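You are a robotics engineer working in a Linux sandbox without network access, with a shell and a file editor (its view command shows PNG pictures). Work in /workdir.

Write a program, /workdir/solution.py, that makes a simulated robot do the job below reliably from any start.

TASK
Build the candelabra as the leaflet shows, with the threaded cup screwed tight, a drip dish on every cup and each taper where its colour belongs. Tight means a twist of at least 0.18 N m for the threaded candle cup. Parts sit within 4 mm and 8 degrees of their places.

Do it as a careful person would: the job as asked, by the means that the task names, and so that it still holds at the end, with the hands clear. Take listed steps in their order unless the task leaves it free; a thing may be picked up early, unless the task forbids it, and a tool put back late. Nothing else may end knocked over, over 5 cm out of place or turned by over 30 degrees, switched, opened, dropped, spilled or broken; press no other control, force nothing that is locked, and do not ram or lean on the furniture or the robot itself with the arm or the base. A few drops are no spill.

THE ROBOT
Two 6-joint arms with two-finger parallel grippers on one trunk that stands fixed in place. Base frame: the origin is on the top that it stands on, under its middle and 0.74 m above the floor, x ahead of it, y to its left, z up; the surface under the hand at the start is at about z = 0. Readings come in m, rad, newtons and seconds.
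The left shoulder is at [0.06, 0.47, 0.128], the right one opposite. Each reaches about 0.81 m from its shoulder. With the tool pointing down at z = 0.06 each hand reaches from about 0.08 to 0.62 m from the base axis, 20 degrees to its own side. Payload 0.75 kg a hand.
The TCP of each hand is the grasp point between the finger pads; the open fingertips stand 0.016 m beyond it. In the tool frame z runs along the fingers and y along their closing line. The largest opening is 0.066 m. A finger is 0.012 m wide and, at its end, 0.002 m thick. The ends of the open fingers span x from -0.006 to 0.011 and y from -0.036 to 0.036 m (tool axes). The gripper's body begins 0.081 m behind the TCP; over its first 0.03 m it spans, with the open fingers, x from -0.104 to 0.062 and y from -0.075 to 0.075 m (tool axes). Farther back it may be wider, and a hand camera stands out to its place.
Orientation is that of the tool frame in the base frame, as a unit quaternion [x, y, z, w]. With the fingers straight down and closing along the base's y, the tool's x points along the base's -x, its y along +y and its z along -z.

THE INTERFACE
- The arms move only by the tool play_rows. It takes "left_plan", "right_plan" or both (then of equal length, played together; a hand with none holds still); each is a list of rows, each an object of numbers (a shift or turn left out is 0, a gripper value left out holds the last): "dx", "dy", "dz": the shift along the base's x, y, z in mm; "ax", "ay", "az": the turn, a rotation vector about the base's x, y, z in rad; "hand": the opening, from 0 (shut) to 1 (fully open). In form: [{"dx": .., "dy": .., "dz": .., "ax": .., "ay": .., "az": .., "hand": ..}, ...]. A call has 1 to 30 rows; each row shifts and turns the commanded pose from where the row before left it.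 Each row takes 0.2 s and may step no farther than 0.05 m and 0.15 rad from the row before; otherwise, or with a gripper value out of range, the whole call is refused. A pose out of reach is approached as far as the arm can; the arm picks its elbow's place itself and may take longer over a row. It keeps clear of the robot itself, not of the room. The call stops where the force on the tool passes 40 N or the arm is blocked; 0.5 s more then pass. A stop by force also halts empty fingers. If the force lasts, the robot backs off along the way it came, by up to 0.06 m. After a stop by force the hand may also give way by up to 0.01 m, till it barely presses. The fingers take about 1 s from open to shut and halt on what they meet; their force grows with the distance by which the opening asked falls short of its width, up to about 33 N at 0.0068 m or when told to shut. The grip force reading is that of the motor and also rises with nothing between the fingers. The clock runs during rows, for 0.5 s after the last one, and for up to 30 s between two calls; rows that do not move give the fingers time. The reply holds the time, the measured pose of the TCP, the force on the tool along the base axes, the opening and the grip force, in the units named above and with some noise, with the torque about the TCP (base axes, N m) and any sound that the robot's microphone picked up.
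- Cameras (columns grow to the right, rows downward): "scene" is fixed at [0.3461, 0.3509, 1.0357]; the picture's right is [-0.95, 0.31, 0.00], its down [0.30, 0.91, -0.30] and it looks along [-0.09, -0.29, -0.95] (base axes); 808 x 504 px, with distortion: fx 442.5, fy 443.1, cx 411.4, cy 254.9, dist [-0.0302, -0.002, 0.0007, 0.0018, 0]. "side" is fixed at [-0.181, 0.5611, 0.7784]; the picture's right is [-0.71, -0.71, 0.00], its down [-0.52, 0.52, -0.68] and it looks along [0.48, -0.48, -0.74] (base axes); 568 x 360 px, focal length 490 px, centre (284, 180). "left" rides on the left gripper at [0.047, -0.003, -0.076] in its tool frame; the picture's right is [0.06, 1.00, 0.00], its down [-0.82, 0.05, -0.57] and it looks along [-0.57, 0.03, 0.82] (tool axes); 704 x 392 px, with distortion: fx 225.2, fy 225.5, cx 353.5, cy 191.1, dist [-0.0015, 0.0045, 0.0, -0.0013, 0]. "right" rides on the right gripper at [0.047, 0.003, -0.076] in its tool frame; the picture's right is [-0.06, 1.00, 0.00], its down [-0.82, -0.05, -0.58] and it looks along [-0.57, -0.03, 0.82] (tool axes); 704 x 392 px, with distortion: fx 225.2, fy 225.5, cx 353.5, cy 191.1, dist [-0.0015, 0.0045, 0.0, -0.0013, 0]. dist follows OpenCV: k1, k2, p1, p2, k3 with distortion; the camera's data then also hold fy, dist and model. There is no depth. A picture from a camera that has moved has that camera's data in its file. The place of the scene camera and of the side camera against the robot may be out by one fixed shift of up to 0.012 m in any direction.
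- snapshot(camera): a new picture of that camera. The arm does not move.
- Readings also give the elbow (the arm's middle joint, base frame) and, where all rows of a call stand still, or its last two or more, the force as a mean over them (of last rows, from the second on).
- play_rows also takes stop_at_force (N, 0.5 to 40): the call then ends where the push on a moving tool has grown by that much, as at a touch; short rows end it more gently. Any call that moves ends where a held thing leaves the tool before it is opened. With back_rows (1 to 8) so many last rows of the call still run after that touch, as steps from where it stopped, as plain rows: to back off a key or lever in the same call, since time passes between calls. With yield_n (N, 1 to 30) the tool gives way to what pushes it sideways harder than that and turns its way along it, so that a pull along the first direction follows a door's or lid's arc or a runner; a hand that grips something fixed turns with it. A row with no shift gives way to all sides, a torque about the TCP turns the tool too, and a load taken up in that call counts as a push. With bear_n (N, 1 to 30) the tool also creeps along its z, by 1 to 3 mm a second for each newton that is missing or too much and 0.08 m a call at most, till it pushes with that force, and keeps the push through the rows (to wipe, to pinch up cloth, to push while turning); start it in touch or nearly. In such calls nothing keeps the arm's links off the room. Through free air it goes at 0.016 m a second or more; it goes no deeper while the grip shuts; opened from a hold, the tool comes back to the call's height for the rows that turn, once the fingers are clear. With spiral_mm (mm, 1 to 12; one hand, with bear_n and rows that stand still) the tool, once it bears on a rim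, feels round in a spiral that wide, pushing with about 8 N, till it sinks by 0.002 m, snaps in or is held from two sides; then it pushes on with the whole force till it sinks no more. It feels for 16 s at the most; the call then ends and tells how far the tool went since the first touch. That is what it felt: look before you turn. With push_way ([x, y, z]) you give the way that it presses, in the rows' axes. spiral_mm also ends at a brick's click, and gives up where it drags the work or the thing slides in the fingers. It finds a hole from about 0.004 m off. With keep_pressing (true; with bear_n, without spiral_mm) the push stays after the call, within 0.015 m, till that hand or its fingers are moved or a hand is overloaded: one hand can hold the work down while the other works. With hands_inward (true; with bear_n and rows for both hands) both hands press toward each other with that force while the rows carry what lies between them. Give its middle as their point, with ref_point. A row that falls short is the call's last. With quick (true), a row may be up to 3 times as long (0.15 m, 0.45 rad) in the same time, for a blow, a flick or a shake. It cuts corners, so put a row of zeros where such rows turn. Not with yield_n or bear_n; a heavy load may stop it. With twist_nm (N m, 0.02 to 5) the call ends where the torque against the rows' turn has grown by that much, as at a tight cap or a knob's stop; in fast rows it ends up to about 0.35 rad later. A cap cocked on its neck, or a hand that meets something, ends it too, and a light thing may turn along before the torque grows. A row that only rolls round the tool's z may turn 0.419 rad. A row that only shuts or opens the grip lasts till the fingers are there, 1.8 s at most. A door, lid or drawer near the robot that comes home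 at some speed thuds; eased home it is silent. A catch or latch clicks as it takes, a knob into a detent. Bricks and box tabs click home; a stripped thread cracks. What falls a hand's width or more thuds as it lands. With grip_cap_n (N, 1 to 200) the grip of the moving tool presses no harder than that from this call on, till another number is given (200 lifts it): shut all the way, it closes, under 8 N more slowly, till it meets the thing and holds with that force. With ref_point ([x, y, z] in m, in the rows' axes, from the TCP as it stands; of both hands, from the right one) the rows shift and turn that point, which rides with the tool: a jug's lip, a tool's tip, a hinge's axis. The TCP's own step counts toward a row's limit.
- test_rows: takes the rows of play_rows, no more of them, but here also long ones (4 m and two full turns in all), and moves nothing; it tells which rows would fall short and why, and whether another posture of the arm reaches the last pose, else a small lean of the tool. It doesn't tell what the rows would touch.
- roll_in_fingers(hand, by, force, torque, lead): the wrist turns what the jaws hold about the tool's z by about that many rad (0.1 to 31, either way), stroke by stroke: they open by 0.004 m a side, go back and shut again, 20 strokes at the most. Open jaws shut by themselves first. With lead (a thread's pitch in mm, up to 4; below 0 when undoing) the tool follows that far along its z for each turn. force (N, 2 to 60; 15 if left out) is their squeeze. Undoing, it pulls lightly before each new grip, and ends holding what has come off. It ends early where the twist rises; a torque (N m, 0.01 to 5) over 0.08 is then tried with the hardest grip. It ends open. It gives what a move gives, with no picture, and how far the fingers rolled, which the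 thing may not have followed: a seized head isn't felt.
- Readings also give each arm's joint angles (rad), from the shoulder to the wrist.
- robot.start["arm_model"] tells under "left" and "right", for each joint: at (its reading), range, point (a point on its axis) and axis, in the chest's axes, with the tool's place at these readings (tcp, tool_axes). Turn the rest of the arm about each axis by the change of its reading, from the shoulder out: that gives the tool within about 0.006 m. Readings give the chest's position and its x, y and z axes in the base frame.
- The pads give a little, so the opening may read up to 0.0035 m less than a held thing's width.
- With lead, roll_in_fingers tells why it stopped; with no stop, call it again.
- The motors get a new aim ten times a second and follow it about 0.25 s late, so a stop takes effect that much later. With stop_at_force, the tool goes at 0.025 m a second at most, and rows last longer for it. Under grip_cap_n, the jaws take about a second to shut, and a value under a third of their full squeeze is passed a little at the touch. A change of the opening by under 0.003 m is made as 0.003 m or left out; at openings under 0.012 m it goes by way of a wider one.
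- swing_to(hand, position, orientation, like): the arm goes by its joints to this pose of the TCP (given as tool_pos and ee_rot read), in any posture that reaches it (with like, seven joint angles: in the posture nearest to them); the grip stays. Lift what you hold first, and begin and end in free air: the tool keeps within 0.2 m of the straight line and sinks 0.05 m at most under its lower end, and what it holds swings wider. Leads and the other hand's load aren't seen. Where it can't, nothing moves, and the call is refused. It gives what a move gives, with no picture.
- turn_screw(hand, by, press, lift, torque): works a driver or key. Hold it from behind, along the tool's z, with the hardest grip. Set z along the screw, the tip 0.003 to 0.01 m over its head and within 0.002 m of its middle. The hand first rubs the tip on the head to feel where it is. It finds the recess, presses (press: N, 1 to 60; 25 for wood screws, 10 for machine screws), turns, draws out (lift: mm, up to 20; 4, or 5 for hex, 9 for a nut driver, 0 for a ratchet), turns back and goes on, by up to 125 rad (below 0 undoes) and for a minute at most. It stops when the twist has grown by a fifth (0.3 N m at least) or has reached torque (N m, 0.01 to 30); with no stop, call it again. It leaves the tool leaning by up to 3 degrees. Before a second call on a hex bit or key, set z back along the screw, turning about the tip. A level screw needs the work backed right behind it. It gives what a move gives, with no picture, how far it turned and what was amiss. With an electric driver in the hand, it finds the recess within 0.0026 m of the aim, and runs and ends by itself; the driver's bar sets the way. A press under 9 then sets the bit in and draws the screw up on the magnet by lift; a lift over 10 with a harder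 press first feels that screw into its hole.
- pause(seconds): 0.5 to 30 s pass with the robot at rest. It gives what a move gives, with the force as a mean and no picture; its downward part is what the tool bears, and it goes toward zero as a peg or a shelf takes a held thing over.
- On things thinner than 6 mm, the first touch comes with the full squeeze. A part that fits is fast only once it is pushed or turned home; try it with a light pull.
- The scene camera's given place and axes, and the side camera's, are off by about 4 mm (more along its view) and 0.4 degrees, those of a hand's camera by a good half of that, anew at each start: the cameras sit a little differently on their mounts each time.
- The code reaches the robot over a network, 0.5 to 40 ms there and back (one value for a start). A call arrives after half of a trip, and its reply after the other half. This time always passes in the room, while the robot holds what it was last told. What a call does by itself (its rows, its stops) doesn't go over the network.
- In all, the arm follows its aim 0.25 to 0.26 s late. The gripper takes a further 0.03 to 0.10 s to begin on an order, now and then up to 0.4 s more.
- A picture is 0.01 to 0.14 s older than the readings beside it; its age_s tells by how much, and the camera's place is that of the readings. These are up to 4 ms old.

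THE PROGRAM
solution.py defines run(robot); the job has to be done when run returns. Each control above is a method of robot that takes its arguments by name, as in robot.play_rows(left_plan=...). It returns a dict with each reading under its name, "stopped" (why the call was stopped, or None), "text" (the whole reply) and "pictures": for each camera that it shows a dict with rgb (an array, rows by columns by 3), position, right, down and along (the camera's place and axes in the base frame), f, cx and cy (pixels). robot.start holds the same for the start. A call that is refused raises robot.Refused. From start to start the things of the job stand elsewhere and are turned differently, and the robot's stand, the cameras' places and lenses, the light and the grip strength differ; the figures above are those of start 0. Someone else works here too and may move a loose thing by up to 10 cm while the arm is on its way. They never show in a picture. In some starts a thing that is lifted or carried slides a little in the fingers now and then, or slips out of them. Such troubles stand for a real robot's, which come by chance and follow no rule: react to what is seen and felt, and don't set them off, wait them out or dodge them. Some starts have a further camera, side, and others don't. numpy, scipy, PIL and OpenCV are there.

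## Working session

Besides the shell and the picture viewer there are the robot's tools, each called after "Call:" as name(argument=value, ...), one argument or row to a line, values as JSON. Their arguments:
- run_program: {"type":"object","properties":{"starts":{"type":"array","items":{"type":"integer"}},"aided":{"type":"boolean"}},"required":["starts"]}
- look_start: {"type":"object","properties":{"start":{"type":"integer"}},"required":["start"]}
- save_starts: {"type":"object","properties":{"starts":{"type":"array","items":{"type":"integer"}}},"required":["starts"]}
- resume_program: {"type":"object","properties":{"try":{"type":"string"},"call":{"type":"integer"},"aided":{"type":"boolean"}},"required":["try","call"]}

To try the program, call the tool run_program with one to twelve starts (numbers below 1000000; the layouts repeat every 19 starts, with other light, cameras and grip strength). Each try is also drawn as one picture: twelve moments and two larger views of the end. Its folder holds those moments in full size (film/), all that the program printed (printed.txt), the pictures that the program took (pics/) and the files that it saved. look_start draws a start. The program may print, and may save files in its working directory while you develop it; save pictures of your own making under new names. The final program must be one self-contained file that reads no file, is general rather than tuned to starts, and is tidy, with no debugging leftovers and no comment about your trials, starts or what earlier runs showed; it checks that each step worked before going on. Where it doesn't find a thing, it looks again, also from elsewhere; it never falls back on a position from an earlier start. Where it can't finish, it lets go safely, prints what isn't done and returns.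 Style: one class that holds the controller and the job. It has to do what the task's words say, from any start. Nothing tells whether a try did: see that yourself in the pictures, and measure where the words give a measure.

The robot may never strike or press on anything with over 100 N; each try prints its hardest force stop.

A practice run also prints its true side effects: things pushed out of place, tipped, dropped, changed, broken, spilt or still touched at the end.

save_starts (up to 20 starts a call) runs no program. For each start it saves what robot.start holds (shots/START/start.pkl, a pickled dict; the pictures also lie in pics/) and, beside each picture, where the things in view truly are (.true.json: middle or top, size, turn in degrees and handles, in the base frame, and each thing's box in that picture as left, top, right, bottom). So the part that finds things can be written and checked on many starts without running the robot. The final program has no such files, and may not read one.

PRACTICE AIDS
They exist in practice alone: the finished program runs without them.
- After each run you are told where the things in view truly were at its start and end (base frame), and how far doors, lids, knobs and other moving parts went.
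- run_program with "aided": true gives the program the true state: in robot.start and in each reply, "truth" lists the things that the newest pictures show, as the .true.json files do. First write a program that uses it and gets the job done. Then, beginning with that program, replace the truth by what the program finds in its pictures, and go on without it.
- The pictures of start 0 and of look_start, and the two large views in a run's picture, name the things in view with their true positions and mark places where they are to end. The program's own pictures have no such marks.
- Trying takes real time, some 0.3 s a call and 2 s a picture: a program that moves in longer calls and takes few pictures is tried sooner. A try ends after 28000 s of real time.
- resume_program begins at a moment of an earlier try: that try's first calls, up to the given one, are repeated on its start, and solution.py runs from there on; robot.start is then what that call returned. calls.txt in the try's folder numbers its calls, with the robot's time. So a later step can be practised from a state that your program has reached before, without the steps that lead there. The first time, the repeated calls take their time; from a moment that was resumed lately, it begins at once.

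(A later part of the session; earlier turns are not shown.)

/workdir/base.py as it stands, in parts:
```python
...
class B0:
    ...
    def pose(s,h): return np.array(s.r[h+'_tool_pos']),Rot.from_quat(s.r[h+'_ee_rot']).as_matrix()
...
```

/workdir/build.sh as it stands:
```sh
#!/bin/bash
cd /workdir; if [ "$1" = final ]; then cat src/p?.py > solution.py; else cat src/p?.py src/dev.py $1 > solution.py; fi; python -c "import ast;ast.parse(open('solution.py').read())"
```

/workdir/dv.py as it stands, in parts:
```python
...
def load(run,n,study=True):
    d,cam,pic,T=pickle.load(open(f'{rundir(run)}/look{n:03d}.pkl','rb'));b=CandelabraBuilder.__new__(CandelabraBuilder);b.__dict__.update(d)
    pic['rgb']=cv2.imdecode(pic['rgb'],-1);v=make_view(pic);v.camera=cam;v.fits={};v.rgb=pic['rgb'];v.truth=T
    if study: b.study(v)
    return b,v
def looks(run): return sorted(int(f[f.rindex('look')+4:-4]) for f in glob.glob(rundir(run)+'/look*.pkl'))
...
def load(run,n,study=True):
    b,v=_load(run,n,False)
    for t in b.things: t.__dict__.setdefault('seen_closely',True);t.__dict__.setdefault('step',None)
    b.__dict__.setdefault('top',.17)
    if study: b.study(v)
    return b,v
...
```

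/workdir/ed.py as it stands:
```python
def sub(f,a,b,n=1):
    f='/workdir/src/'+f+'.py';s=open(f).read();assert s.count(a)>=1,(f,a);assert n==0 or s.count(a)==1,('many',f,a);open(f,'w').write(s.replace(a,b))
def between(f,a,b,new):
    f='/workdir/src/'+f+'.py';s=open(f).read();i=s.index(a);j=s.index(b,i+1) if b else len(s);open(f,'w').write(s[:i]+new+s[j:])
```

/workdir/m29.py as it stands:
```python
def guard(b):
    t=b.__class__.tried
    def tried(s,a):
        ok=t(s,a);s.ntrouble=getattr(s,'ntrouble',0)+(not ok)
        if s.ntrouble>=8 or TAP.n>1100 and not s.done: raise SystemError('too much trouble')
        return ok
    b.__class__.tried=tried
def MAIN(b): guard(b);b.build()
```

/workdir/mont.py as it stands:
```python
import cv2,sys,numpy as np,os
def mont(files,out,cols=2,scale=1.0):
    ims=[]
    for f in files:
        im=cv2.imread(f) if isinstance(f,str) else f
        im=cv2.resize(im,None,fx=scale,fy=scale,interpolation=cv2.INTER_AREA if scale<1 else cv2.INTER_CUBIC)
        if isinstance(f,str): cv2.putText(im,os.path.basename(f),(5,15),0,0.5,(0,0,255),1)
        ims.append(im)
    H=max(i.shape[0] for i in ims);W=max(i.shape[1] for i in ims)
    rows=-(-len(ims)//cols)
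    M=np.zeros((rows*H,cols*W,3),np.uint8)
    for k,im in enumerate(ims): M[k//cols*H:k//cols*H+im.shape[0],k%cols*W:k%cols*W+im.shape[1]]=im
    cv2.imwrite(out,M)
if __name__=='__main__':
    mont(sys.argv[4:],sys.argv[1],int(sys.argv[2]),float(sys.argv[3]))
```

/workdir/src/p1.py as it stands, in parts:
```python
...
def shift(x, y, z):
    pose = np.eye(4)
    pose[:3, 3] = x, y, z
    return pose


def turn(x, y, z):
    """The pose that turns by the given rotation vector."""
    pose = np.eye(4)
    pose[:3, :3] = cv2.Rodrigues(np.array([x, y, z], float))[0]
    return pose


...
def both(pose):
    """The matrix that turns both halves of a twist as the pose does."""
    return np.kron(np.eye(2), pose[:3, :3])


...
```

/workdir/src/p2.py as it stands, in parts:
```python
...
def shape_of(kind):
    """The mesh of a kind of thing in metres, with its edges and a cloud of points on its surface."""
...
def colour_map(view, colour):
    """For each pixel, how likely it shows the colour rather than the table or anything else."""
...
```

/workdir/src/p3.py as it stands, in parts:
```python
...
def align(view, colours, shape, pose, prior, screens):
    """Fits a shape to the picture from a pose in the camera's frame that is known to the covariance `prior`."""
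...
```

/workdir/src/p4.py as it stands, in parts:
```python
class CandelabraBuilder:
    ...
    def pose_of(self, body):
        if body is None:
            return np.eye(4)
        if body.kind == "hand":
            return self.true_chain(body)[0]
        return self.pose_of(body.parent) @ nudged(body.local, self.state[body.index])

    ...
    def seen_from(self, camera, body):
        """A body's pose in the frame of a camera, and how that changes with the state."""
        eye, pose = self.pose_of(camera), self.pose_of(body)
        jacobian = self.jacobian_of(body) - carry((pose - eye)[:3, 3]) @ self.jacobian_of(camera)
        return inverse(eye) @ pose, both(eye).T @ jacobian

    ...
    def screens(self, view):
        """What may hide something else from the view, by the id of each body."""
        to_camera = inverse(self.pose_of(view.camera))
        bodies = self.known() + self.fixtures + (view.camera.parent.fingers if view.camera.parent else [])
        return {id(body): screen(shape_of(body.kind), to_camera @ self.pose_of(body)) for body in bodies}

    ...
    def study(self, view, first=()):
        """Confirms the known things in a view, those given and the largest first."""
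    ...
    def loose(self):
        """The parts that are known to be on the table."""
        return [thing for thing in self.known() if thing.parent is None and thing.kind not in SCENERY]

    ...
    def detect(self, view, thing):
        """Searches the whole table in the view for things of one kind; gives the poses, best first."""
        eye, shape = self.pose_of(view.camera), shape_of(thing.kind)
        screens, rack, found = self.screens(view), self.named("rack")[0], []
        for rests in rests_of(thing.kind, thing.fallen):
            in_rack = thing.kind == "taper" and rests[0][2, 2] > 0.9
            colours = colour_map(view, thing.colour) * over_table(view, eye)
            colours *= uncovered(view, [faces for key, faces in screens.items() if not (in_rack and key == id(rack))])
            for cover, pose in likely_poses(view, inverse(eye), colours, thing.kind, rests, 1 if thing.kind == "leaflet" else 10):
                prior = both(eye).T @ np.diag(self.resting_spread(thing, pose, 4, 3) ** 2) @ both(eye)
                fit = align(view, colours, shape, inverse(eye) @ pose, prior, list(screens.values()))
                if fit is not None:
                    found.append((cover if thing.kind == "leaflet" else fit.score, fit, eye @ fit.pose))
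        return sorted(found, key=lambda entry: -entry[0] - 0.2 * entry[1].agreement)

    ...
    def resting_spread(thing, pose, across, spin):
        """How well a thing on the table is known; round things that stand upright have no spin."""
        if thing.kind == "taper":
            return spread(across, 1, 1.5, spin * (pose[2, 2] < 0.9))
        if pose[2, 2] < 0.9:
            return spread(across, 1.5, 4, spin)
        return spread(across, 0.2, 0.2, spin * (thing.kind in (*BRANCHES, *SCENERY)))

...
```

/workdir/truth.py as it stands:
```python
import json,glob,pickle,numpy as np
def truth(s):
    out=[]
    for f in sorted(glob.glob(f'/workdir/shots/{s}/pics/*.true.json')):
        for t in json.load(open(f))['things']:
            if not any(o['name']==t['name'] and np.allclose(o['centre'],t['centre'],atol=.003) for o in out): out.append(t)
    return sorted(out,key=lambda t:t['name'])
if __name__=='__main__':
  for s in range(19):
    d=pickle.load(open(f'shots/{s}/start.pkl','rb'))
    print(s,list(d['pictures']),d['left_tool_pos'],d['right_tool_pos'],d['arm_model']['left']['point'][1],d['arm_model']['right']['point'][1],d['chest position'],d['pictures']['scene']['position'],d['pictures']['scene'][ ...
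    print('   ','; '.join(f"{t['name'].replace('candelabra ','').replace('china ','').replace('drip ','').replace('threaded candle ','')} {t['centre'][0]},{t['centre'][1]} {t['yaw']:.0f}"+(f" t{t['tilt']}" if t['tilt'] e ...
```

```bash
cd /workdir && cat > a82.py <<'EOF'
from dv import *
out=[]
for run in ('031_start0','031_start9','032_start2','032_start6','032_start16','032_start4'):
    for n in looks(run)[6::4]:
        b,v=load(run,n,False)
        if not any(t.kind=='dish' and np.linalg.norm(b.seen_from(v.camera,t)[0][:3,3])<.22 for t in b.loose()): continue
        b.study(v)
        for t in b.loose():
            fit=v.fits.get(id(t))
            if t.kind=='dish' and fit and fit.size>=40 and b.pose_of(t)[2,2]>.9:
                shape=shape_of('dish');eye,flip=b.pose_of(v.camera),shift(*shape.middle)@turn(np.pi,0,0)@shift(*-shape.middle)
                sp=b.resting_spread(t,b.pose_of(t),3,4);others=[f for k,f in b.screens(v).items() if k!=id(t)]
                r=align(v,colour_map(v,'grey'),shape,fit.pose@flip,both(eye).T@np.diag(sp**2)@both(eye),others)
                if r: out.append((np.linalg.norm(fit.pose[:3,3]),fit.support-r.support,fit.agreement-r.agreement,fit.score-r.score))
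A=np.array(out)
for lo,hi in((0,.13),(.13,.2),(.2,.3),(.3,1)):
    B=A[(A[:,0]>lo)&(A[:,0]<hi)];print(lo,len(B),*[np.percentile(B[:,i],[0,5,50,95]) for i in(1,2,3)])
EOF
python a82.py
```

```text
0 4 [-0.12 -0.11 -0.05 -0.02] [0.15 0.16 0.23 0.28] [0.04 0.04 0.06 0.09]
0.13 18 [-0.12 -0.11 -0.02  0.03] [0.01 0.1  0.22 0.27] [-0.04 -0.01  0.08  0.12]
0.2 7 [-0.15 -0.13  0.05  0.27] [0.06 0.08 0.23 0.35] [-0.04 -0.02  0.03  0.12]
0.3 4 [0.07 0.07 0.09 0.11] [0.08 0.08 0.11 0.16] [-0.08 -0.08 -0.04  0.  ]
```

```bash
cd /workdir && python - <<'EOF'
from ed import *
sub('p4','-entry[0] - 0.2 * entry[1].agreement)','-entry[0] - 0.5 * entry[1].agreement)')
EOF
./build.sh m29.py && rm -rf src_033 && cp -r src src_033
```

```text
(no output)
```

Call:
run_program(
  starts=[0,1,3,4,5,8,9,10,12,13,15,17],
  aided=true,
)

```text
start 0: the program ran to its end; ended at 913 s after 603 calls; force stops 0; side effects: none; picture: runs/033_start0/film.png
truly, at the start (base frame, m): candelabra foot middle [0.247, 0.074, 0.085], turned 178.0 degrees; long candelabra arm middle [0.21, 0.311, 0.023], turned 92.0 degrees; china bead middle [0.28, -0.084, 0.012], turned 81.0 degrees; short candelabra arm middle [0.311, 0.356, 0.023], turned 103.0 degrees; china collar middle [0.414, 0.423, 0.005], turned 61.0 degrees; drip dish middle [0.221, -0.255, 0.006], turned -142.0 degrees; blue taper middle [0.412, -0.07, 0.068], turned 1.0 degrees; drip dish middle [0.523, -0.263, 0.006], turned 21.0 degrees; blue taper middle [0.414, -0.226, 0.068], turned 1.0 degrees; drip dish middle [0.318, -0.284, 0.006], turned 135.0 degrees; pink taper middle [0.414, -0.278, 0.068], turned 1.0 degrees; drip dish middle [0.434, 0.024, 0.006], turned 142.0 degrees; pink taper middle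 [0.413, -0.122, 0.068], turned 1.0 degrees; drip dish middle [0.24, -0.166, 0.006], turned 106.0 degrees; cream taper middle [0.413, -0.174, 0.068], turned 1.0 degrees; threaded candle cup middle [0.404, 0.301, 0.019], turned 146.0 degrees
truly, at the end (base frame, m): candelabra foot middle [0.247, 0.074, 0.085], turned 178.0 degrees; long candelabra arm middle [0.247, 0.074, 0.111], turned 178.0 degrees; china bead middle [0.246, 0.074, 0.118], turned 109.0 degrees; short candelabra arm middle [0.247, 0.074, 0.153], turned 88.0 degrees; china collar middle [0.247, 0.075, 0.153], turned -21.0 degrees; drip dish middle [0.247, 0.073, 0.183], turned 176.0 degrees; blue taper middle [0.357, 0.07, 0.172], turned 99.0 degrees; drip dish middle [0.357, 0.072, 0.114], turned 8.0 degrees; blue taper middle [0.137, 0.078, 0.172], turned 131.0 degrees; drip dish middle [0.244, -0.005, 0.155], turned 163.0 degrees; pink taper middle [0.249, 0.153, 0.214], turned -11.0 degrees; drip dish middle [0.137, 0.077, 0.114], turned 160.0 degrees; pink taper middle [0.244, -0.006, 0.214], turned 48.0 degrees; drip dish middle [0.249, 0.154, 0.155], turned 106.0 degrees; cream taper middle [0.247, 0.074, 0.242], turned 98.0 degrees; threaded candle cup middle [0.247, 0.074, 0.181], turned 14.0 degrees
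The candelabra is built.

start 1: the program ran to its end; ended at 1075 s after 675 calls; force stops 0; side effects: none; picture: runs/033_start1/film.png
truly, at the start (base frame, m): candelabra foot middle [0.329, 0.085, 0.085], turned 166.0 degrees; long candelabra arm middle [0.148, 0.156, 0.023], turned -70.0 degrees; china bead middle [0.384, 0.24, 0.012], turned 70.0 degrees; short candelabra arm middle [0.285, 0.288, 0.023], turned -103.0 degrees; china collar middle [0.481, 0.3, 0.005], turned 172.0 degrees; drip dish middle [0.21, -0.204, 0.006], turned 17.0 degrees; blue taper middle [0.42, -0.071, 0.068], turned 0.0 degrees; drip dish middle [0.512, -0.146, 0.006], turned 61.0 degrees; blue taper middle [0.42, -0.227, 0.068], turned 0.0 degrees; drip dish middle [0.185, -0.343, 0.006], turned 174.0 degrees; pink taper middle [0.42, -0.279, 0.068], turned 0.0 degrees; drip dish middle [0.468, 0.029, 0.006], turned -63.0 degrees; pink taper middle [0.42, -0.123, 0.068], turned 0.0 degrees; drip dish middle [0.283, -0.095, 0.006], turned 112.0 degrees; cream taper middle [0.42, -0.175, 0.068], turned 0.0 degrees; threaded candle cup middle [0.47, 0.141, 0.019], turned 139.0 degrees
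truly, at the end (base frame, m): candelabra foot middle [0.332, 0.084, 0.085], turned 164.0 degrees; long candelabra arm middle [0.332, 0.084, 0.111], turned -106.0 degrees; china bead middle [0.332, 0.085, 0.118], turned 104.0 degrees; short candelabra arm middle [0.332, 0.084, 0.153], turned 163.0 degrees; china collar middle [0.332, 0.084, 0.153], turned 133.0 degrees; drip dish middle [0.362, 0.189, 0.113], turned 39.0 degrees; blue taper middle [0.362, 0.19, 0.172], turned 174.0 degrees; drip dish middle [0.409, 0.061, 0.155], turned 45.0 degrees; blue taper middle [0.302, -0.022, 0.172], turned 44.0 degrees; drip dish middle [0.332, 0.083, 0.183], turned 96.0 degrees; pink taper middle [0.255, 0.107, 0.214], turned -17.0 degrees; drip dish middle [0.256, 0.107, 0.155], turned -20.0 degrees; pink taper middle [0.409, 0.062, 0.214], turned 63.0 degrees; drip dish middle [0.303, -0.021, 0.114], turned 65.0 degrees; cream taper middle [0.332, 0.085, 0.242], turned 72.0 degrees; threaded candle cup middle [0.332, 0.084, 0.181], turned 22.0 degrees
Trouble: the long arm isn't where it was.
The candelabra is built.

start 3: the program ran to its end; ended at 1347 s after 847 calls; force stops 0; side effects: none; picture: runs/033_start3/film.png
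truly, at the start (base frame, m): candelabra foot middle [0.297, 0.002, 0.085], turned 3.0 degrees; long candelabra arm middle [0.179, 0.248, 0.023], turned 90.0 degrees; china bead middle [0.28, 0.169, 0.012], turned 37.0 degrees; short candelabra arm middle [0.285, 0.327, 0.023], turned 58.0 degrees; china collar middle [0.421, 0.433, 0.005], turned 78.0 degrees; drip dish middle [0.48, 0.027, 0.006], turned 74.0 degrees; blue taper middle [0.42, -0.071, 0.068], turned 0.0 degrees; drip dish middle [0.312, -0.201, 0.006], turned -159.0 degrees; blue taper middle [0.42, -0.227, 0.068], turned 0.0 degrees; drip dish middle [0.594, -0.148, 0.006], turned -112.0 degrees; pink taper middle [0.42, -0.279, 0.068], turned 0.0 degrees; drip dish middle [0.143, -0.089, 0.006], turned -4.0 degrees; pink taper middle [0.42, -0.123, 0.068], turned 0.0 degrees; drip dish middle [0.508, -0.122, 0.006], turned 144.0 degrees; cream taper middle [0.42, -0.175, 0.068], turned 0.0 degrees; threaded candle cup middle [0.412, 0.289, 0.019], turned 72.0 degrees
truly, at the end (base frame, m): candelabra foot middle [0.301, 0.032, 0.085], turned 1.0 degrees; long candelabra arm middle [0.302, 0.032, 0.111], turned 3.0 degrees; china bead middle [0.301, 0.032, 0.118], turned 78.0 degrees; short candelabra arm middle [0.302, 0.032, 0.153], turned 91.0 degrees; china collar middle [0.301, 0.032, 0.153], turned 38.0 degrees; drip dish middle [0.411, 0.039, 0.114], turned 79.0 degrees; blue taper middle [0.192, 0.025, 0.172], turned 33.0 degrees; drip dish middle [0.192, 0.026, 0.114], turned -74.0 degrees; blue taper middle [0.412, 0.039, 0.172], turned 73.0 degrees; drip dish middle [0.3, 0.112, 0.155], turned -81.0 degrees; pink taper middle [0.301, 0.112, 0.214], turned 82.0 degrees; drip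 dish middle [0.303, -0.047, 0.155], turned -92.0 degrees; pink taper middle [0.303, -0.048, 0.214], turned 33.0 degrees; drip dish middle [0.301, 0.032, 0.183], turned 106.0 degrees; cream taper middle [0.301, 0.032, 0.242], turned 41.0 degrees; threaded candle cup middle [0.301, 0.032, 0.181], turned -23.0 degrees
Trouble: the dish slipped out of the fingers.
Trouble: the dish slipped out of the fingers.
The candelabra is built.

start 4: the program ran to its end; ended at 1018 s after 658 calls; force stops 0; side effects: none; picture: runs/033_start4/film.png
truly, at the start (base frame, m): candelabra foot middle [0.31, 0.072, 0.085], turned -87.0 degrees; long candelabra arm middle [0.122, 0.243, 0.023], turned 165.0 degrees; china bead middle [0.463, 0.358, 0.012], turned -12.0 degrees; short candelabra arm middle [0.299, 0.264, 0.023], turned -94.0 degrees; china collar middle [0.474, 0.179, 0.005], turned -142.0 degrees; drip dish middle [0.296, -0.057, 0.006], turned -166.0 degrees; blue taper middle [0.455, -0.047, 0.068], turned 11.0 degrees; drip dish middle [0.154, 0.137, 0.006], turned 90.0 degrees; blue taper middle [0.486, -0.2, 0.068], turned 11.0 degrees; drip dish middle [0.117, 0.044, 0.006], turned 44.0 degrees; pink taper middle [0.496, -0.251, 0.068], turned 11.0 degrees; drip dish middle [0.24, -0.268, 0.006], turned -113.0 degrees; pink taper middle [0.465, -0.098, 0.068], turned 11.0 degrees; drip dish middle [0.325, -0.313, 0.006], turned 27.0 degrees; cream taper middle [0.476, -0.149, 0.068], turned 11.0 degrees; threaded candle cup middle [0.395, 0.295, 0.019], turned 0.0 degrees
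truly, at the end (base frame, m): candelabra foot middle [0.31, 0.072, 0.085], turned -87.0 degrees; long candelabra arm middle [0.311, 0.072, 0.111], turned -87.0 degrees; china bead middle [0.31, 0.072, 0.118], turned -29.0 degrees; short candelabra arm middle [0.31, 0.072, 0.153], turned 3.0 degrees; china collar middle [0.31, 0.072, 0.153], turned -149.0 degrees; drip dish middle [0.31, 0.071, 0.183], turned -131.0 degrees; blue taper middle [0.305, 0.182, 0.172], turned 145.0 degrees; drip dish middle [0.305, 0.182, 0.113], turned 143.0 degrees; blue taper middle [0.317, -0.038, 0.172], turned 35.0 degrees; drip dish middle [0.39, 0.077, 0.155], turned 26.0 degrees; pink taper middle [0.39, 0.077, 0.214], turned 4.0 degrees; drip dish middle [0.23, 0.066, 0.155], turned -170.0 degrees; pink taper middle [0.23, 0.067, 0.214], turned 25.0 degrees; drip dish middle [0.317, -0.038, 0.114], turned 120.0 degrees; cream taper middle [0.31, 0.072, 0.242], turned 63.0 degrees; threaded candle cup middle [0.31, 0.072, 0.181], turned -3.0 degrees
Trouble: the right arm has no free way.
Trouble: the left arm has no free way.
The candelabra is built.

start 5: the program ran to its end; ended at 1124 s after 727 calls; force stops 0; side effects: none; picture: runs/033_start5/film.png
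truly, at the start (base frame, m): candelabra foot middle [0.312, 0.121, 0.085], turned 85.0 degrees; long candelabra arm middle [0.386, 0.312, 0.023], turned -137.0 degrees; china bead middle [0.266, -0.072, 0.012], turned -129.0 degrees; short candelabra arm middle [0.105, 0.162, 0.023], turned -72.0 degrees; china collar middle [0.477, 0.035, 0.005], turned -153.0 degrees; drip dish middle [0.032, -0.132, 0.006], turned -20.0 degrees; blue taper middle [0.441, -0.047, 0.068], turned -6.0 degrees; drip dish middle [0.188, -0.125, 0.006], turned 172.0 degrees; blue taper middle [0.425, -0.202, 0.068], turned -6.0 degrees; drip dish middle [0.166, -0.298, 0.006], turned -159.0 degrees; pink taper middle [0.42, -0.254, 0.068], turned -6.0 degrees; drip dish middle [0.419, -0.427, 0.006], turned 169.0 degrees; pink taper middle [0.436, -0.098, 0.068], turned -6.0 degrees; drip dish middle [0.256, -0.205, 0.006], turned -72.0 degrees; cream taper middle [0.43, -0.15, 0.068], turned -6.0 degrees; threaded candle cup middle [0.431, 0.13, 0.019], turned -123.0 degrees
truly, at the end (base frame, m): candelabra foot middle [0.312, 0.121, 0.085], turned 85.0 degrees; long candelabra arm middle [0.312, 0.12, 0.111], turned -96.0 degrees; china bead middle [0.312, 0.12, 0.118], turned 156.0 degrees; short candelabra arm middle [0.312, 0.121, 0.153], turned -5.0 degrees; china collar middle [0.311, 0.121, 0.153], turned -129.0 degrees; drip dish middle [0.312, 0.12, 0.183], turned -94.0 degrees; blue taper middle [0.299, 0.011, 0.172], turned 26.0 degrees; drip dish middle [0.325, 0.229, 0.114], turned -106.0 degrees; blue taper middle [0.324, 0.229, 0.172], turned 57.0 degrees; drip dish middle [0.391, 0.113, 0.155], turned -161.0 degrees; pink taper middle [0.392, 0.113, 0.214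], turned -31.0 degrees; drip dish middle [0.3, 0.012, 0.114], turned -77.0 degrees; pink taper middle [0.232, 0.128, 0.214], turned -12.0 degrees; drip dish middle [0.232, 0.128, 0.155], turned -59.0 degrees; cream taper middle [0.312, 0.121, 0.242], turned 79.0 degrees; threaded candle cup middle [0.312, 0.121, 0.181], turned -5.0 degrees
The candelabra is built.

start 8: the program ran to its end; ended at 1285 s after 837 calls; force stops 0; side effects: none; picture: runs/033_start8/film.png
truly, at the start (base frame, m): candelabra foot middle [0.174, 0.049, 0.085], turned -42.0 degrees; long candelabra arm middle [0.26, 0.363, 0.023], turned -93.0 degrees; china bead middle [0.11, 0.196, 0.012], turned 170.0 degrees; short candelabra arm middle [0.421, 0.324, 0.023], turned -99.0 degrees; china collar middle [0.339, 0.196, 0.005], turned -172.0 degrees; drip dish middle [0.561, -0.083, 0.006], turned 45.0 degrees; blue taper middle [0.425, -0.059, 0.068], turned -1.0 degrees; drip dish middle [0.22, -0.276, 0.006], turned -127.0 degrees; blue taper middle [0.421, -0.215, 0.068], turned -1.0 degrees; drip dish middle [0.279, -0.369, 0.006], turned -48.0 degrees; pink taper middle [0.42, -0.267, 0.068], turned -1.0 degrees; drip dish middle [0.32, -0.039, 0.006], turned -102.0 degrees; pink taper middle [0.424, -0.111, 0.068], turned -1.0 degrees; drip dish middle [0.384, 0.055, 0.006], turned -11.0 degrees; cream taper middle [0.423, -0.163, 0.068], turned -1.0 degrees; threaded candle cup middle [0.496, 0.246, 0.019], turned -8.0 degrees
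truly, at the end (base frame, m): candelabra foot middle [0.199, 0.05, 0.085], turned -41.0 degrees; long candelabra arm middle [0.199, 0.05, 0.111], turned -131.0 degrees; china bead middle [0.199, 0.051, 0.118], turned -151.0 degrees; short candelabra arm middle [0.198, 0.051, 0.153], turned 139.0 degrees; china collar middle [0.198, 0.051, 0.153], turned 176.0 degrees; drip dish middle [0.199, 0.05, 0.183], turned 86.0 degrees; blue taper middle [0.272, 0.133, 0.172], turned -2.0 degrees; drip dish middle [0.259, -0.003, 0.155], turned -149.0 degrees; blue taper middle [0.127, -0.032, 0.172], turned 77.0 degrees; drip dish middle [0.139, 0.103, 0.155], turned 63.0 degrees; pink taper middle [0.138, 0.104, 0.214], turned -23.0 degrees; drip dish middle [0.125, -0.033, 0.114], turned -63.0 degrees; pink taper middle [0.259, -0.002, 0.214], turned 27.0 degrees; drip dish middle [0.273, 0.132, 0.114], turned -23.0 degrees; cream taper middle [0.199, 0.05, 0.242], turned 97.0 degrees; threaded candle cup middle [0.199, 0.05, 0.181], turned 18.0 degrees
Trouble: the dish slipped out of the fingers.
Trouble: the taper can't be lined up.
Trouble: the short arm is out of sight.
Trouble: the short arm is out of sight.
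Trouble: the short arm is out of sight.
Trouble: the short arm is out of sight.
Trouble: the short arm is out of sight.
The candelabra is built.

start 9: the program ran to its end; ended at 524 s after 249 calls; force stops 0; side effects: none; picture: runs/033_start9/film.png
truly, at the start (base frame, m): candelabra foot middle [0.312, -0.057, 0.085], turned 85.0 degrees; long candelabra arm middle [0.125, 0.24, 0.023], turned -105.0 degrees; china bead middle [0.443, 0.061, 0.012], turned -31.0 degrees; short candelabra arm middle [0.419, 0.267, 0.023], turned -26.0 degrees; china collar middle [0.165, -0.083, 0.005], turned -9.0 degrees; drip dish middle [0.28, -0.31, 0.006], turned -173.0 degrees; blue taper middle [0.45, -0.187, 0.068], turned -2.0 degrees; drip dish middle [0.159, -0.216, 0.006], turned 90.0 degrees; blue taper middle [0.444, -0.343, 0.068], turned -2.0 degrees; drip dish middle [0.345, -0.219, 0.006], turned -126.0 degrees; pink taper middle [0.442, -0.395, 0.068], turned -2.0 degrees; drip dish middle [0.258, -0.432, 0.006], turned -172.0 degrees; pink taper middle [0.448, -0.239, 0.068], turned -2.0 degrees; drip dish middle [0.448, -0.046, 0.006], turned 82.0 degrees; cream taper middle [0.446, -0.291, 0.068], turned -2.0 degrees; threaded candle cup middle [0.116, 0.022, 0.019], turned -66.0 degrees
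truly, at the end (base frame, m): candelabra foot middle [0.289, 0.032, 0.085], turned 85.0 degrees; long candelabra arm middle [0.288, 0.032, 0.111], turned -98.0 degrees; china bead middle [0.289, 0.033, 0.118], turned -56.0 degrees; short candelabra arm middle [0.288, 0.032, 0.153], turned -6.0 degrees; china collar middle [0.288, 0.031, 0.153], turned 17.0 degrees; drip dish middle [0.28, -0.31, 0.006], turned -173.0 degrees; blue taper middle [0.45, -0.187, 0.068], turned -2.0 degrees; drip dish middle [0.159, -0.216, 0.006], turned 90.0 degrees; blue taper middle [0.444, -0.343, 0.068], turned -2.0 degrees; drip dish middle [0.345, -0.219, 0.006], turned -126.0 degrees; pink taper middle [0.442, -0.395, 0.068], turned -2.0 degrees; drip dish middle [0.258, -0.432, 0.006], turned -172.0 degrees; pink taper middle [0.448, -0.239, 0.068], turned -2.0 degrees; drip dish middle [0.448, -0.046, 0.006], turned 82.0 degrees; cream taper middle [0.446, -0.291, 0.068], turned -2.0 degrees; threaded candle cup middle [0.116, 0.022, 0.019], turned -66.0 degrees
Trouble: the foot isn't where it was.
Trouble: no cup can be brought to its place.
Trouble: no cup can be brought to its place.
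Trouble: no cup can be brought to its place.
Trouble: no cup can be brought to its place.
Trouble: no cup can be brought to its place.
Trouble: no cup can be brought to its place.
Trouble: no cup can be brought to its place.
n run
    else: b=Dev(TAP);MAIN(b)
                     ~~~~^^^
  File "solution.py", line 2049, in MAIN
    def MAIN(b): guard(b);b.build()
                          ~~~~~~~^^
  File "solution.py", line 1987, in build
    self.work()
    ~~~~~~~~~^^
  File "solution.py", line 1954, in work
    self.tried(self.advance)
    ~~~~~~~~~~^^^^^^^^^^^^^^
  File "solution.py", line 2046, in tried
    if s.ntrouble>=8 or TAP.n>1100 and not s.done: raise SystemError('too much trouble')
                                                   ^^^^^^^^^^^^^^^^^^^^^^^^^^^^^^^^^^^^^
SystemError: too much trouble

start 10: the program ran to its end; ended at 1138 s after 714 calls; force stops 0; side effects: none; picture: runs/033_start10/film.png
truly, at the start (base frame, m): candelabra foot middle [0.282, -0.007, 0.085], turned -20.0 degrees; long candelabra arm middle [0.369, 0.199, 0.023], turned -11.0 degrees; china bead middle [0.407, 0.449, 0.012], turned 153.0 degrees; short candelabra arm middle [0.119, 0.177, 0.023], turned 107.0 degrees; china collar middle [0.273, 0.34, 0.005], turned 166.0 degrees; drip dish middle [0.53, -0.045, 0.006], turned 118.0 degrees; blue taper middle [0.42, -0.069, 0.068], turned -2.0 degrees; drip dish middle [0.112, -0.007, 0.006], turned -27.0 degrees; blue taper middle [0.414, -0.225, 0.068], turned -2.0 degrees; drip dish middle [0.132, -0.099, 0.006], turned 119.0 degrees; pink taper middle [0.413, -0.277, 0.068], turned -2.0 degrees; drip dish middle [0.439, 0.058, 0.006], turned 36.0 degrees; pink taper middle [0.418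, -0.121, 0.068], turned -2.0 degrees; drip dish middle [0.485, -0.381, 0.006], turned -173.0 degrees; cream taper middle [0.416, -0.173, 0.068], turned -2.0 degrees; threaded candle cup middle [0.424, 0.34, 0.019], turned 112.0 degrees
truly, at the end (base frame, m): candelabra foot middle [0.287, 0.026, 0.085], turned -21.0 degrees; long candelabra arm middle [0.287, 0.026, 0.111], turned -109.0 degrees; china bead middle [0.287, 0.027, 0.118], turned 111.0 degrees; short candelabra arm middle [0.287, 0.026, 0.153], turned 160.0 degrees; china collar middle [0.286, 0.026, 0.153], turned 75.0 degrees; drip dish middle [0.211, 0.054, 0.155], turned 99.0 degrees; blue taper middle [0.251, -0.078, 0.172], turned -11.0 degrees; drip dish middle [0.287, 0.024, 0.183], turned -65.0 degrees; blue taper middle [0.324, 0.13, 0.172], turned 49.0 degrees; drip dish middle [0.362, -0.002, 0.155], turned 107.0 degrees; pink taper middle [0.211, 0.054, 0.214], turned 26.0 degrees; drip dish middle [0.324, 0.129, 0.114], turned 67.0 degrees; pink taper middle [0.362, -0.001, 0.214], turned 66.0 degrees; drip dish middle [0.252, -0.078, 0.113], turned -112.0 degrees; cream taper middle [0.287, 0.025, 0.242], turned 8.0 degrees; threaded candle cup middle [0.287, 0.026, 0.181], turned 46.0 degrees
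The candelabra is built.

start 12: the program ran to its end; ended at 912 s after 622 calls; force stops 0; side effects: none; picture: runs/033_start12/film.png
truly, at the start (base frame, m): candelabra foot middle [0.366, 0.061, 0.085], turned 13.0 degrees; long candelabra arm middle [0.249, 0.325, 0.023], turned -92.0 degrees; china bead middle [0.416, 0.382, 0.012], turned 119.0 degrees; short candelabra arm middle [0.327, 0.294, 0.023], turned -90.0 degrees; china collar middle [0.449, 0.21, 0.005], turned -178.0 degrees; drip dish middle [0.093, 0.011, 0.006], turned 78.0 degrees; blue taper middle [0.42, -0.071, 0.068], turned 0.0 degrees; drip dish middle [0.521, -0.065, 0.006], turned 108.0 degrees; blue taper middle [0.42, -0.227, 0.068], turned 0.0 degrees; drip dish middle [0.224, -0.161, 0.006], turned 119.0 degrees; pink taper middle [0.42, -0.279, 0.068], turned 0.0 degrees; drip dish middle [0.276, -0.259, 0.006], turned -84.0 degrees; pink taper middle [0.42, -0.123, 0.068], turned 0.0 degrees; drip dish middle [0.633, -0.189, 0.006], turned 132.0 degrees; cream taper middle [0.42, -0.175, 0.068], turned 0.0 degrees; threaded candle cup middle [0.097, 0.232, 0.019], turned 130.0 degrees
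truly, at the end (base frame, m): candelabra foot middle [0.363, 0.065, 0.085], turned 4.0 degrees; long candelabra arm middle [0.362, 0.065, 0.111], turned -176.0 degrees; china bead middle [0.362, 0.065, 0.118], turned 53.0 degrees; short candelabra arm middle [0.362, 0.065, 0.153], turned -86.0 degrees; china collar middle [0.363, 0.066, 0.153], turned 154.0 degrees; drip dish middle [0.356, 0.144, 0.155], turned -167.0 degrees; blue taper middle [0.253, 0.058, 0.172], turned 14.0 degrees; drip dish middle [0.363, 0.064, 0.183], turned 82.0 degrees; blue taper middle [0.472, 0.073, 0.172], turned 74.0 degrees; drip dish middle [0.471, 0.074, 0.113], turned 112.0 degrees; pink taper middle [0.357, 0.145, 0.214], turned -38.0 degrees; drip dish middle [0.369, -0.015, 0.155], turned -130.0 degrees; pink taper middle [0.368, -0.015, 0.214], turned -18.0 degrees; drip dish middle [0.253, 0.058, 0.114], turned 179.0 degrees; cream taper middle [0.363, 0.065, 0.242], turned 44.0 degrees; threaded candle cup middle [0.363, 0.065, 0.181], turned 154.0 degrees
The candelabra is built.

start 13: the program ran to its end; ended at 1195 s after 739 calls; force stops 0; side effects: none; picture: runs/033_start13/film.png
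truly, at the start (base frame, m): candelabra foot middle [0.322, 0.117, 0.085], turned -80.0 degrees; long candelabra arm middle [0.248, 0.443, 0.023], turned 86.0 degrees; china bead middle [0.435, 0.112, 0.012], turned -2.0 degrees; short candelabra arm middle [0.315, 0.335, 0.023], turned -90.0 degrees; china collar middle [0.18, 0.27, 0.005], turned -71.0 degrees; drip dish middle [0.159, 0.104, 0.006], turned -14.0 degrees; blue taper middle [0.346, -0.027, 0.068], turned 20.0 degrees; drip dish middle [0.172, -0.147, 0.006], turned -154.0 degrees; blue taper middle [0.399, -0.174, 0.068], turned 20.0 degrees; drip dish middle [0.542, -0.223, 0.006], turned -59.0 degrees; pink taper middle [0.417, -0.223, 0.068], turned 20.0 degrees; drip dish middle [0.544, -0.084, 0.006], turned 61.0 degrees; pink taper middle [0.364, -0.076, 0.068], turned 20.0 degrees; drip dish middle [0.176, -0.296, 0.006], turned -17.0 degrees; cream taper middle [0.381, -0.125, 0.068], turned 20.0 degrees; threaded candle cup middle [0.405, 0.411, 0.019], turned 157.0 degrees
truly, at the end (base frame, m): candelabra foot middle [0.322, 0.116, 0.085], turned -80.0 degrees; long candelabra arm middle [0.322, 0.116, 0.111], turned -170.0 degrees; china bead middle [0.322, 0.115, 0.118], turned -33.0 degrees; short candelabra arm middle [0.322, 0.116, 0.153], turned -79.0 degrees; china collar middle [0.322, 0.116, 0.153], turned -1.0 degrees; drip dish middle [0.322, 0.116, 0.183], turned -6.0 degrees; blue taper middle [0.213, 0.096, 0.172], turned 20.0 degrees; drip dish middle [0.43, 0.134, 0.113], turned -144.0 degrees; blue taper middle [0.43, 0.135, 0.172], turned 61.0 degrees; drip dish middle [0.307, 0.194, 0.155], turned 96.0 degrees; pink taper middle [0.306, 0.195, 0.214], turned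 71.0 degrees; drip dish middle [0.214, 0.095, 0.114], turned 110.0 degrees; pink taper middle [0.338, 0.037, 0.214], turned 52.0 degrees; drip dish middle [0.337, 0.037, 0.155], turned -96.0 degrees; cream taper middle [0.322, 0.116, 0.242], turned -10.0 degrees; threaded candle cup middle [0.322, 0.116, 0.181], turned -89.0 degrees
The candelabra is built.

start 15: the program ran to its end; ended at 1087 s after 669 calls; force stops 0; side effects: none; picture: runs/033_start15/film.png
truly, at the start (base frame, m): candelabra foot middle [0.362, 0.079, 0.085], turned -90.0 degrees; long candelabra arm middle [0.127, 0.325, 0.023], turned 170.0 degrees; china bead middle [0.485, 0.072, 0.012], turned -152.0 degrees; short candelabra arm middle [0.32, 0.272, 0.023], turned -73.0 degrees; china collar middle [0.448, 0.394, 0.005], turned 86.0 degrees; drip dish middle [0.302, -0.123, 0.006], turned 13.0 degrees; blue taper middle [0.407, -0.031, 0.068], turned -6.0 degrees; drip dish middle [0.236, 0.02, 0.006], turned 157.0 degrees; blue taper middle [0.39, -0.186, 0.068], turned -6.0 degrees; drip dish middle [0.148, 0.098, 0.006], turned 87.0 degrees; pink taper middle [0.384, -0.238, 0.068], turned -6.0 degrees; drip dish middle [0.481, -0.28, 0.006], turned 79.0 degrees; pink taper middle [0.402, -0.083, 0.068], turned -6.0 degrees; drip dish middle [0.348, -0.398, 0.006], turned -135.0 degrees; cream taper middle [0.396, -0.135, 0.068], turned -6.0 degrees; threaded candle cup middle [0.354, 0.443, 0.019], turned -17.0 degrees
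truly, at the end (base frame, m): candelabra foot middle [0.331, 0.101, 0.085], turned -90.0 degrees; long candelabra arm middle [0.331, 0.1, 0.111], turned -91.0 degrees; china bead middle [0.331, 0.101, 0.118], turned -161.0 degrees; short candelabra arm middle [0.331, 0.1, 0.153], turned 0.0 degrees; china collar middle [0.331, 0.101, 0.153], turned 29.0 degrees; drip dish middle [0.251, 0.099, 0.155], turned -13.0 degrees; blue taper middle [0.408, -0.031, 0.068], turned -6.0 degrees; drip dish middle [0.411, 0.1, 0.155], turned 114.0 degrees; blue taper middle [0.39, -0.186, 0.068], turned -7.0 degrees; drip dish middle [0.332, 0.211, 0.114], turned 106.0 degrees; pink taper middle [0.412, 0.101, 0.214], turned -37.0 degrees; drip dish middle [0.33, -0.009, 0.114], turned 78.0 degrees; pink taper middle [0.251, 0.1, 0.214], turned 23.0 degrees; drip dish middle [0.332, 0.102, 0.183], turned -137.0 degrees; cream taper middle [0.332, 0.101, 0.242], turned 74.0 degrees; threaded candle cup middle [0.331, 0.101, 0.181], turned 9.0 degrees
Trouble: the short arm isn't where it was.
Trouble: something on the table has been moved.
Trouble: the left arm has no free way.
Trouble: the right arm has no free way.
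Trouble: the right arm has no free way.
Trouble: the right arm has no free way.
Trouble: the right arm has no free way.
Trouble: the right arm has no free way.
n run
    else: b=Dev(TAP);MAIN(b)
                     ~~~~^^^
  File "solution.py", line 2049, in MAIN
    def MAIN(b): guard(b);b.build()
                          ~~~~~~~^^
  File "solution.py", line 1987, in build
    self.work()
    ~~~~~~~~~^^
  File "solution.py", line 1954, in work
    self.tried(self.advance)
    ~~~~~~~~~~^^^^^^^^^^^^^^
  File "solution.py", line 2046, in tried
    if s.ntrouble>=8 or TAP.n>1100 and not s.done: raise SystemError('too much trouble')
                                                   ^^^^^^^^^^^^^^^^^^^^^^^^^^^^^^^^^^^^^
SystemError: too much trouble

start 17: the program ran to its end; ended at 1127 s after 686 calls; force stops 0; side effects: none; picture: runs/033_start17/film.png
truly, at the start (base frame, m): candelabra foot middle [0.172, 0.038, 0.085], turned -174.0 degrees; long candelabra arm middle [0.418, 0.381, 0.023], turned -88.0 degrees; china bead middle [0.274, 0.372, 0.012], turned -156.0 degrees; short candelabra arm middle [0.224, 0.223, 0.023], turned 30.0 degrees; china collar middle [0.352, 0.106, 0.005], turned 109.0 degrees; drip dish middle [0.059, -0.212, 0.006], turned -144.0 degrees; blue taper middle [0.365, 0.011, 0.068], turned 1.0 degrees; drip dish middle [0.071, -0.111, 0.006], turned 8.0 degrees; blue taper middle [0.367, -0.145, 0.068], turned 1.0 degrees; drip dish middle [0.49, -0.185, 0.006], turned 80.0 degrees; pink taper middle [0.368, -0.197, 0.068], turned 1.0 degrees; drip dish middle [0.185, -0.136, 0.006], turned -30.0 degrees; pink taper middle [0.366, -0.041, 0.068], turned 1.0 degrees; drip dish middle [0.386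, -0.287, 0.006], turned -26.0 degrees; cream taper middle [0.367, -0.093, 0.068], turned 1.0 degrees; threaded candle cup middle [0.398, 0.196, 0.019], turned -146.0 degrees
truly, at the end (base frame, m): candelabra foot middle [0.2, 0.038, 0.085], turned -173.0 degrees; long candelabra arm middle [0.2, 0.038, 0.111], turned 97.0 degrees; china bead middle [0.2, 0.039, 0.118], turned -160.0 degrees; short candelabra arm middle [0.2, 0.038, 0.153], turned 7.0 degrees; china collar middle [0.2, 0.038, 0.153], turned 56.0 degrees; drip dish middle [0.121, 0.028, 0.155], turned -147.0 degrees; blue taper middle [0.187, 0.147, 0.172], turned 37.0 degrees; drip dish middle [0.2, 0.038, 0.183], turned -45.0 degrees; blue taper middle [0.213, -0.072, 0.172], turned 38.0 degrees; drip dish middle [0.187, 0.146, 0.114], turned -21.0 degrees; pink taper middle [0.12, 0.029, 0.214], turned -3.0 degrees; drip dish middle [0.279, 0.047, 0.155], turned -33.0 degrees; pink taper middle [0.279, 0.048, 0.214], turned -22.0 degrees; drip dish middle [0.214, -0.07, 0.114], turned 21.0 degrees; cream taper middle [0.2, 0.038, 0.242], turned 109.0 degrees; threaded candle cup middle [0.2, 0.038, 0.181], turned -93.0 degrees
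Trouble: the dish slipped out of the fingers.
The candelabra is built.
```

```bash
cd /workdir; cat a71.py a65.py | head -60; grep -v "^   look\|line\|trim\|down\|centre" runs/033_start9/log.txt | cut -c1-150 | awk '!/prospect/ || c++<40' | head -110
```

```text
# a71.py RUN:chk:kind  - why no route
from a65 import *
def why(b,part,pose,purpose,ob,lift=HOVER,top=6):
    G=grasps_of(part.kind,purpose);rows=[]
    for side,h in enumerate(b.hands):
      for gi,g in enumerate(G):
        tools=pose@spins_of(part.kind)@g.pose
        st=sum(strain(h,b.postures_for(h,shift(0,0,z)@tools)) for z in (0,lift));sl=np.where(tools[:,2,2]<-.45,4*tools[:,2,1]**2,np.inf)
        for k in np.flatnonzero(st+sl<np.inf):
            t=tools[k];sw=np.vstack([placed(shift(0,0,z)@t,hand_spheres(g.opening)) for z in (0,.012,lift/2,lift)])
            links=link_spheres(arm_chain(h.shoulder,arm_angles(h.shoulder,t))[1])
            own=clearance(surface_of(part.kind),placed(inverse(pose),sw),.01);room=clearance(ob,np.vstack([sw,links]),.02);hd=min(headroom(sw)-.2*MM,headroom(sw[sw[:,3]>0])-2*MM)
            rows.append((min(own-2.5*MM,room-3*MM,hd),'%s g%d tilt%.0f az%.0f st%.1f sl%.1f own%.1f room%.1f head%.1f'%(h.name,gi,np.degrees(np.arccos(-t[2,2])),np.degrees(np.arctan2(t[1,2],t[0,2])),st[k],sl[k],own*1e3,room*1e3,hd*1e3)))
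    rows.sort(key=lambda r:-r[0]);print(' ',purpose,len(rows),'reachable',sum(r[0]>0 for r in rows),'free')
    for r in rows[:top]: print('     ',r[1])
if __name__=='__main__':
  for a in sys.argv[1:]:
    run,n,kind=a.split(':');b=chk(run,int(n));L=b.layout();kind=kind.replace('_',' ')
    for p in b.named(kind):
        if p.local is None or b.is_built(p): continue
        P=L[id(p)][1];print(a,np.round(P[:3,3]*1000),P[:3,2]);ob=b.obstacles(L,without=p)
        for pu in ('carry','turn')[int(P[2,2]<.9):]: why(b,p,P,pu,ob)
        st=[s for s in b.steps_left() if s.kind==kind][0];print('  seat');why(b,p,L[id(st.holder)][1]@st.place,'screw' if kind=='cup' else 'carry',ob,st.lift,3)
        print('  stands',[np.round(s[:2,3]*100).astype(int).tolist() for s in b.stands(kind,0,ob)][:14])
from dv import *
import sys
# why no free way: replay advance() from a checkpoint with a dummy robot up to the first travel
class Stop(Exception): pass
def chk(run,n):
    b=CandelabraBuilder.__new__(CandelabraBuilder);b.__dict__.update(pickle.load(open(rundir(run)+'/chk%03d.pkl'%n,'rb')));return b
def explain(b,hand,goal,opening):
    lay=b.layout();sph=hand_spheres(max(int(hand.gap/MM),opening or 0))
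    for thing in b.known():
        if b.lineage(thing)[-1] is hand:
            cloud=moved(inverse(b.pose_of(hand))@b.pose_of(thing),shape_of(thing.kind).cloud[::4]);sph=np.vstack([sph,np.c_[cloud,np.zeros(len(cloud))]])
    for nm,q in(('start',hand.angles),*[(str(k),hand.angles+(goal-hand.angles)*k/5) for k in range(1,5)],('goal',goal)):
        e=hand.joint_errors@b.state[hand.index][:BASE.start];tool,pts,_=arm_chain(hand.shoulder,q+e);g=placed(tool,sph);L=link_spheres(pts)
        near=sorted([(round(clearance(cKDTree(moved(p,shape_of(k).cloud)),np.vstack([g,L]),.1)*1000),k) for k,p in lay.values()]+[(round(clearance(cKDTree(b.arm_shell(b.other(hand))),np.vstack([g,L]),.1)*1000),'other')])[:2]
        print('  ',nm,q,np.round(tool[:3,3]*1000),'head %.0f body %.0f'%(headroom(g)*1000,body_room(q)*1000),near,'strain %.1f'%strain(hand,q))
if __name__=='__main__':
  for a in sys.argv[1:]:
    run,n=a.split(':');b=chk(run,int(n));print(a)
    def travel(hand,tool,opening=None):
        goal=b.angles_for(hand,tool);t=time.time();w=b.free_way(hand,goal,opening);print(' ',hand.name,'way',w and len(w),'%.1fs'%(time.time()-t),'held',b.part_in(hand) and b.part_in(hand).kind);explain(b,hand,goal,opening);raise Stop
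    b.travel=travel;b.recover=lambda:None
    try: b.advance()
    except Stop: pass
23 55s CHK
28 64s TROUBLE the foot isn't where it was
28 64s CHK
43 98s CHK
44 98s prospect [0.337, 0.025] 0.00 11 14.42
44 98s prospect [0.337, 0.025] 1.00 11 14.86
44 98s prospect [0.297, 0.025] 0.00 0 96.32
44 98s prospect [0.297, 0.025] 1.00 11 14.88
44 98s remedy foot [0.337, 0.025, 0.0] [0.297, 0.025, 0.0] 0
51 134s grip foot 39.40
56 140s CHK
69 176s CHK
70 176s prospect [0.308, 0.022] 0.00 0 82.78
70 176s prospect [0.308, 0.022] 1.00 11 14.88
70 176s prospect [0.273, 0.042] 0.00 0 87.57
70 176s prospect [0.273, 0.042] 1.00 11 14.45
70 176s remedy foot [0.308, 0.022, 0.0] [0.273, 0.042, 0.0] 0
77 217s grip foot 39.40
82 223s CHK
95 260s CHK
96 260s prospect [0.285, 0.035] 0.00 0 90.38
96 260s prospect [0.285, 0.035] 1.00 11 14.42
96 260s CHK
97 260s leg long arm left 1 2.11 15.07
107 301s grip long arm 36.20
132 329s lowered 0 [0.1 0.1 0.4 | 0.3 0.5 0.9]
133 329s looked 0 [0.1 0.0 0.4 | -0.2 0.7 1.7]
136 332s left [0.165, -0.047, 0.154]
136 332s CHK
138 334s leg bead left 1 0.96 15.10
145 344s grip bead 38.20
171 371s lowered 0 [0.2 0.2 -1.1 | 2.2 1.1 0.6]
172 371s looked 0 [-0.1 0.1 -1.0 | 2.5 1.1 0.7]
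175 374s left [-0.013, -0.526, 0.198]
175 374s CHK
177 376s leg short arm left 1 1.42 14.84
184 386s grip short arm 36.50
200 405s lowered 0 [-0.0 0.2 -0.7 | -0.2 0.3 0.4]
201 405s looked 0 [-0.2 -0.0 -0.8 | -0.2 0.3 0.4]
204 408s left [0.567, -0.096, 0.147]
204 408s CHK
205 408s leg collar right 1 2.62 26.83
216 431s grip collar 41.00
229 449s lowered 0 [0.8 -0.2 -2.5 | -0.3 0.7 0.4]
230 449s looked 0 [0.6 0.1 -2.8 | 0.1 1.0 0.4]
233 452s left [0.311, 0.317, 0.036]
233 452s CHK
234 452s TROUBLE no cup can be brought to its place
234 452s CHK
238 462s prospect [0.285, 0.036] 0.00 11 0
238 462s CHK
239 462s TROUBLE no cup can be brought to its place
239 462s CHK
240 462s prospect [0.285, 0.036] 0.00 11 0
240 462s CHK
241 462s TROUBLE no cup can be brought to its place
241 462s CHK
242 462s prospect [0.285, 0.036] 0.00 11 0
242 462s CHK
243 462s TROUBLE no cup can be brought to its place
243 462s CHK
244 462s prospect [0.285, 0.036] 0.00 11 0
244 462s CHK
245 462s TROUBLE no cup can be brought to its place
245 462s CHK
246 462s prospect [0.285, 0.036] 0.00 11 0
246 462s CHK
247 462s TROUBLE no cup can be brought to its place
247 462s CHK
248 462s prospect [0.285, 0.036] 0.00 11 0
248 462s CHK
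249 462s TROUBLE no cup can be brought to its place
249 462s Traceback (most recent call last):
    else: b=Dev(TAP);MAIN(b)
                     ~~~~^^^
    def MAIN(b): guard(b);b.build()
                          ~~~~~~~^^
    self.work()
    ~~~~~~~~~^^
    self.tried(self.advance)
    ~~~~~~~~~~^^^^^^^^^^^^^^
    if s.ntrouble>=8 or TAP.n>1100 and not s.done: raise SystemError('too much trouble')
                                                   ^^^^^^^^^^^^^^^^^^^^^^^^^^^^^^^^^^^^^
SystemError: too much trouble

249 462s real 1003 cpu 183
```

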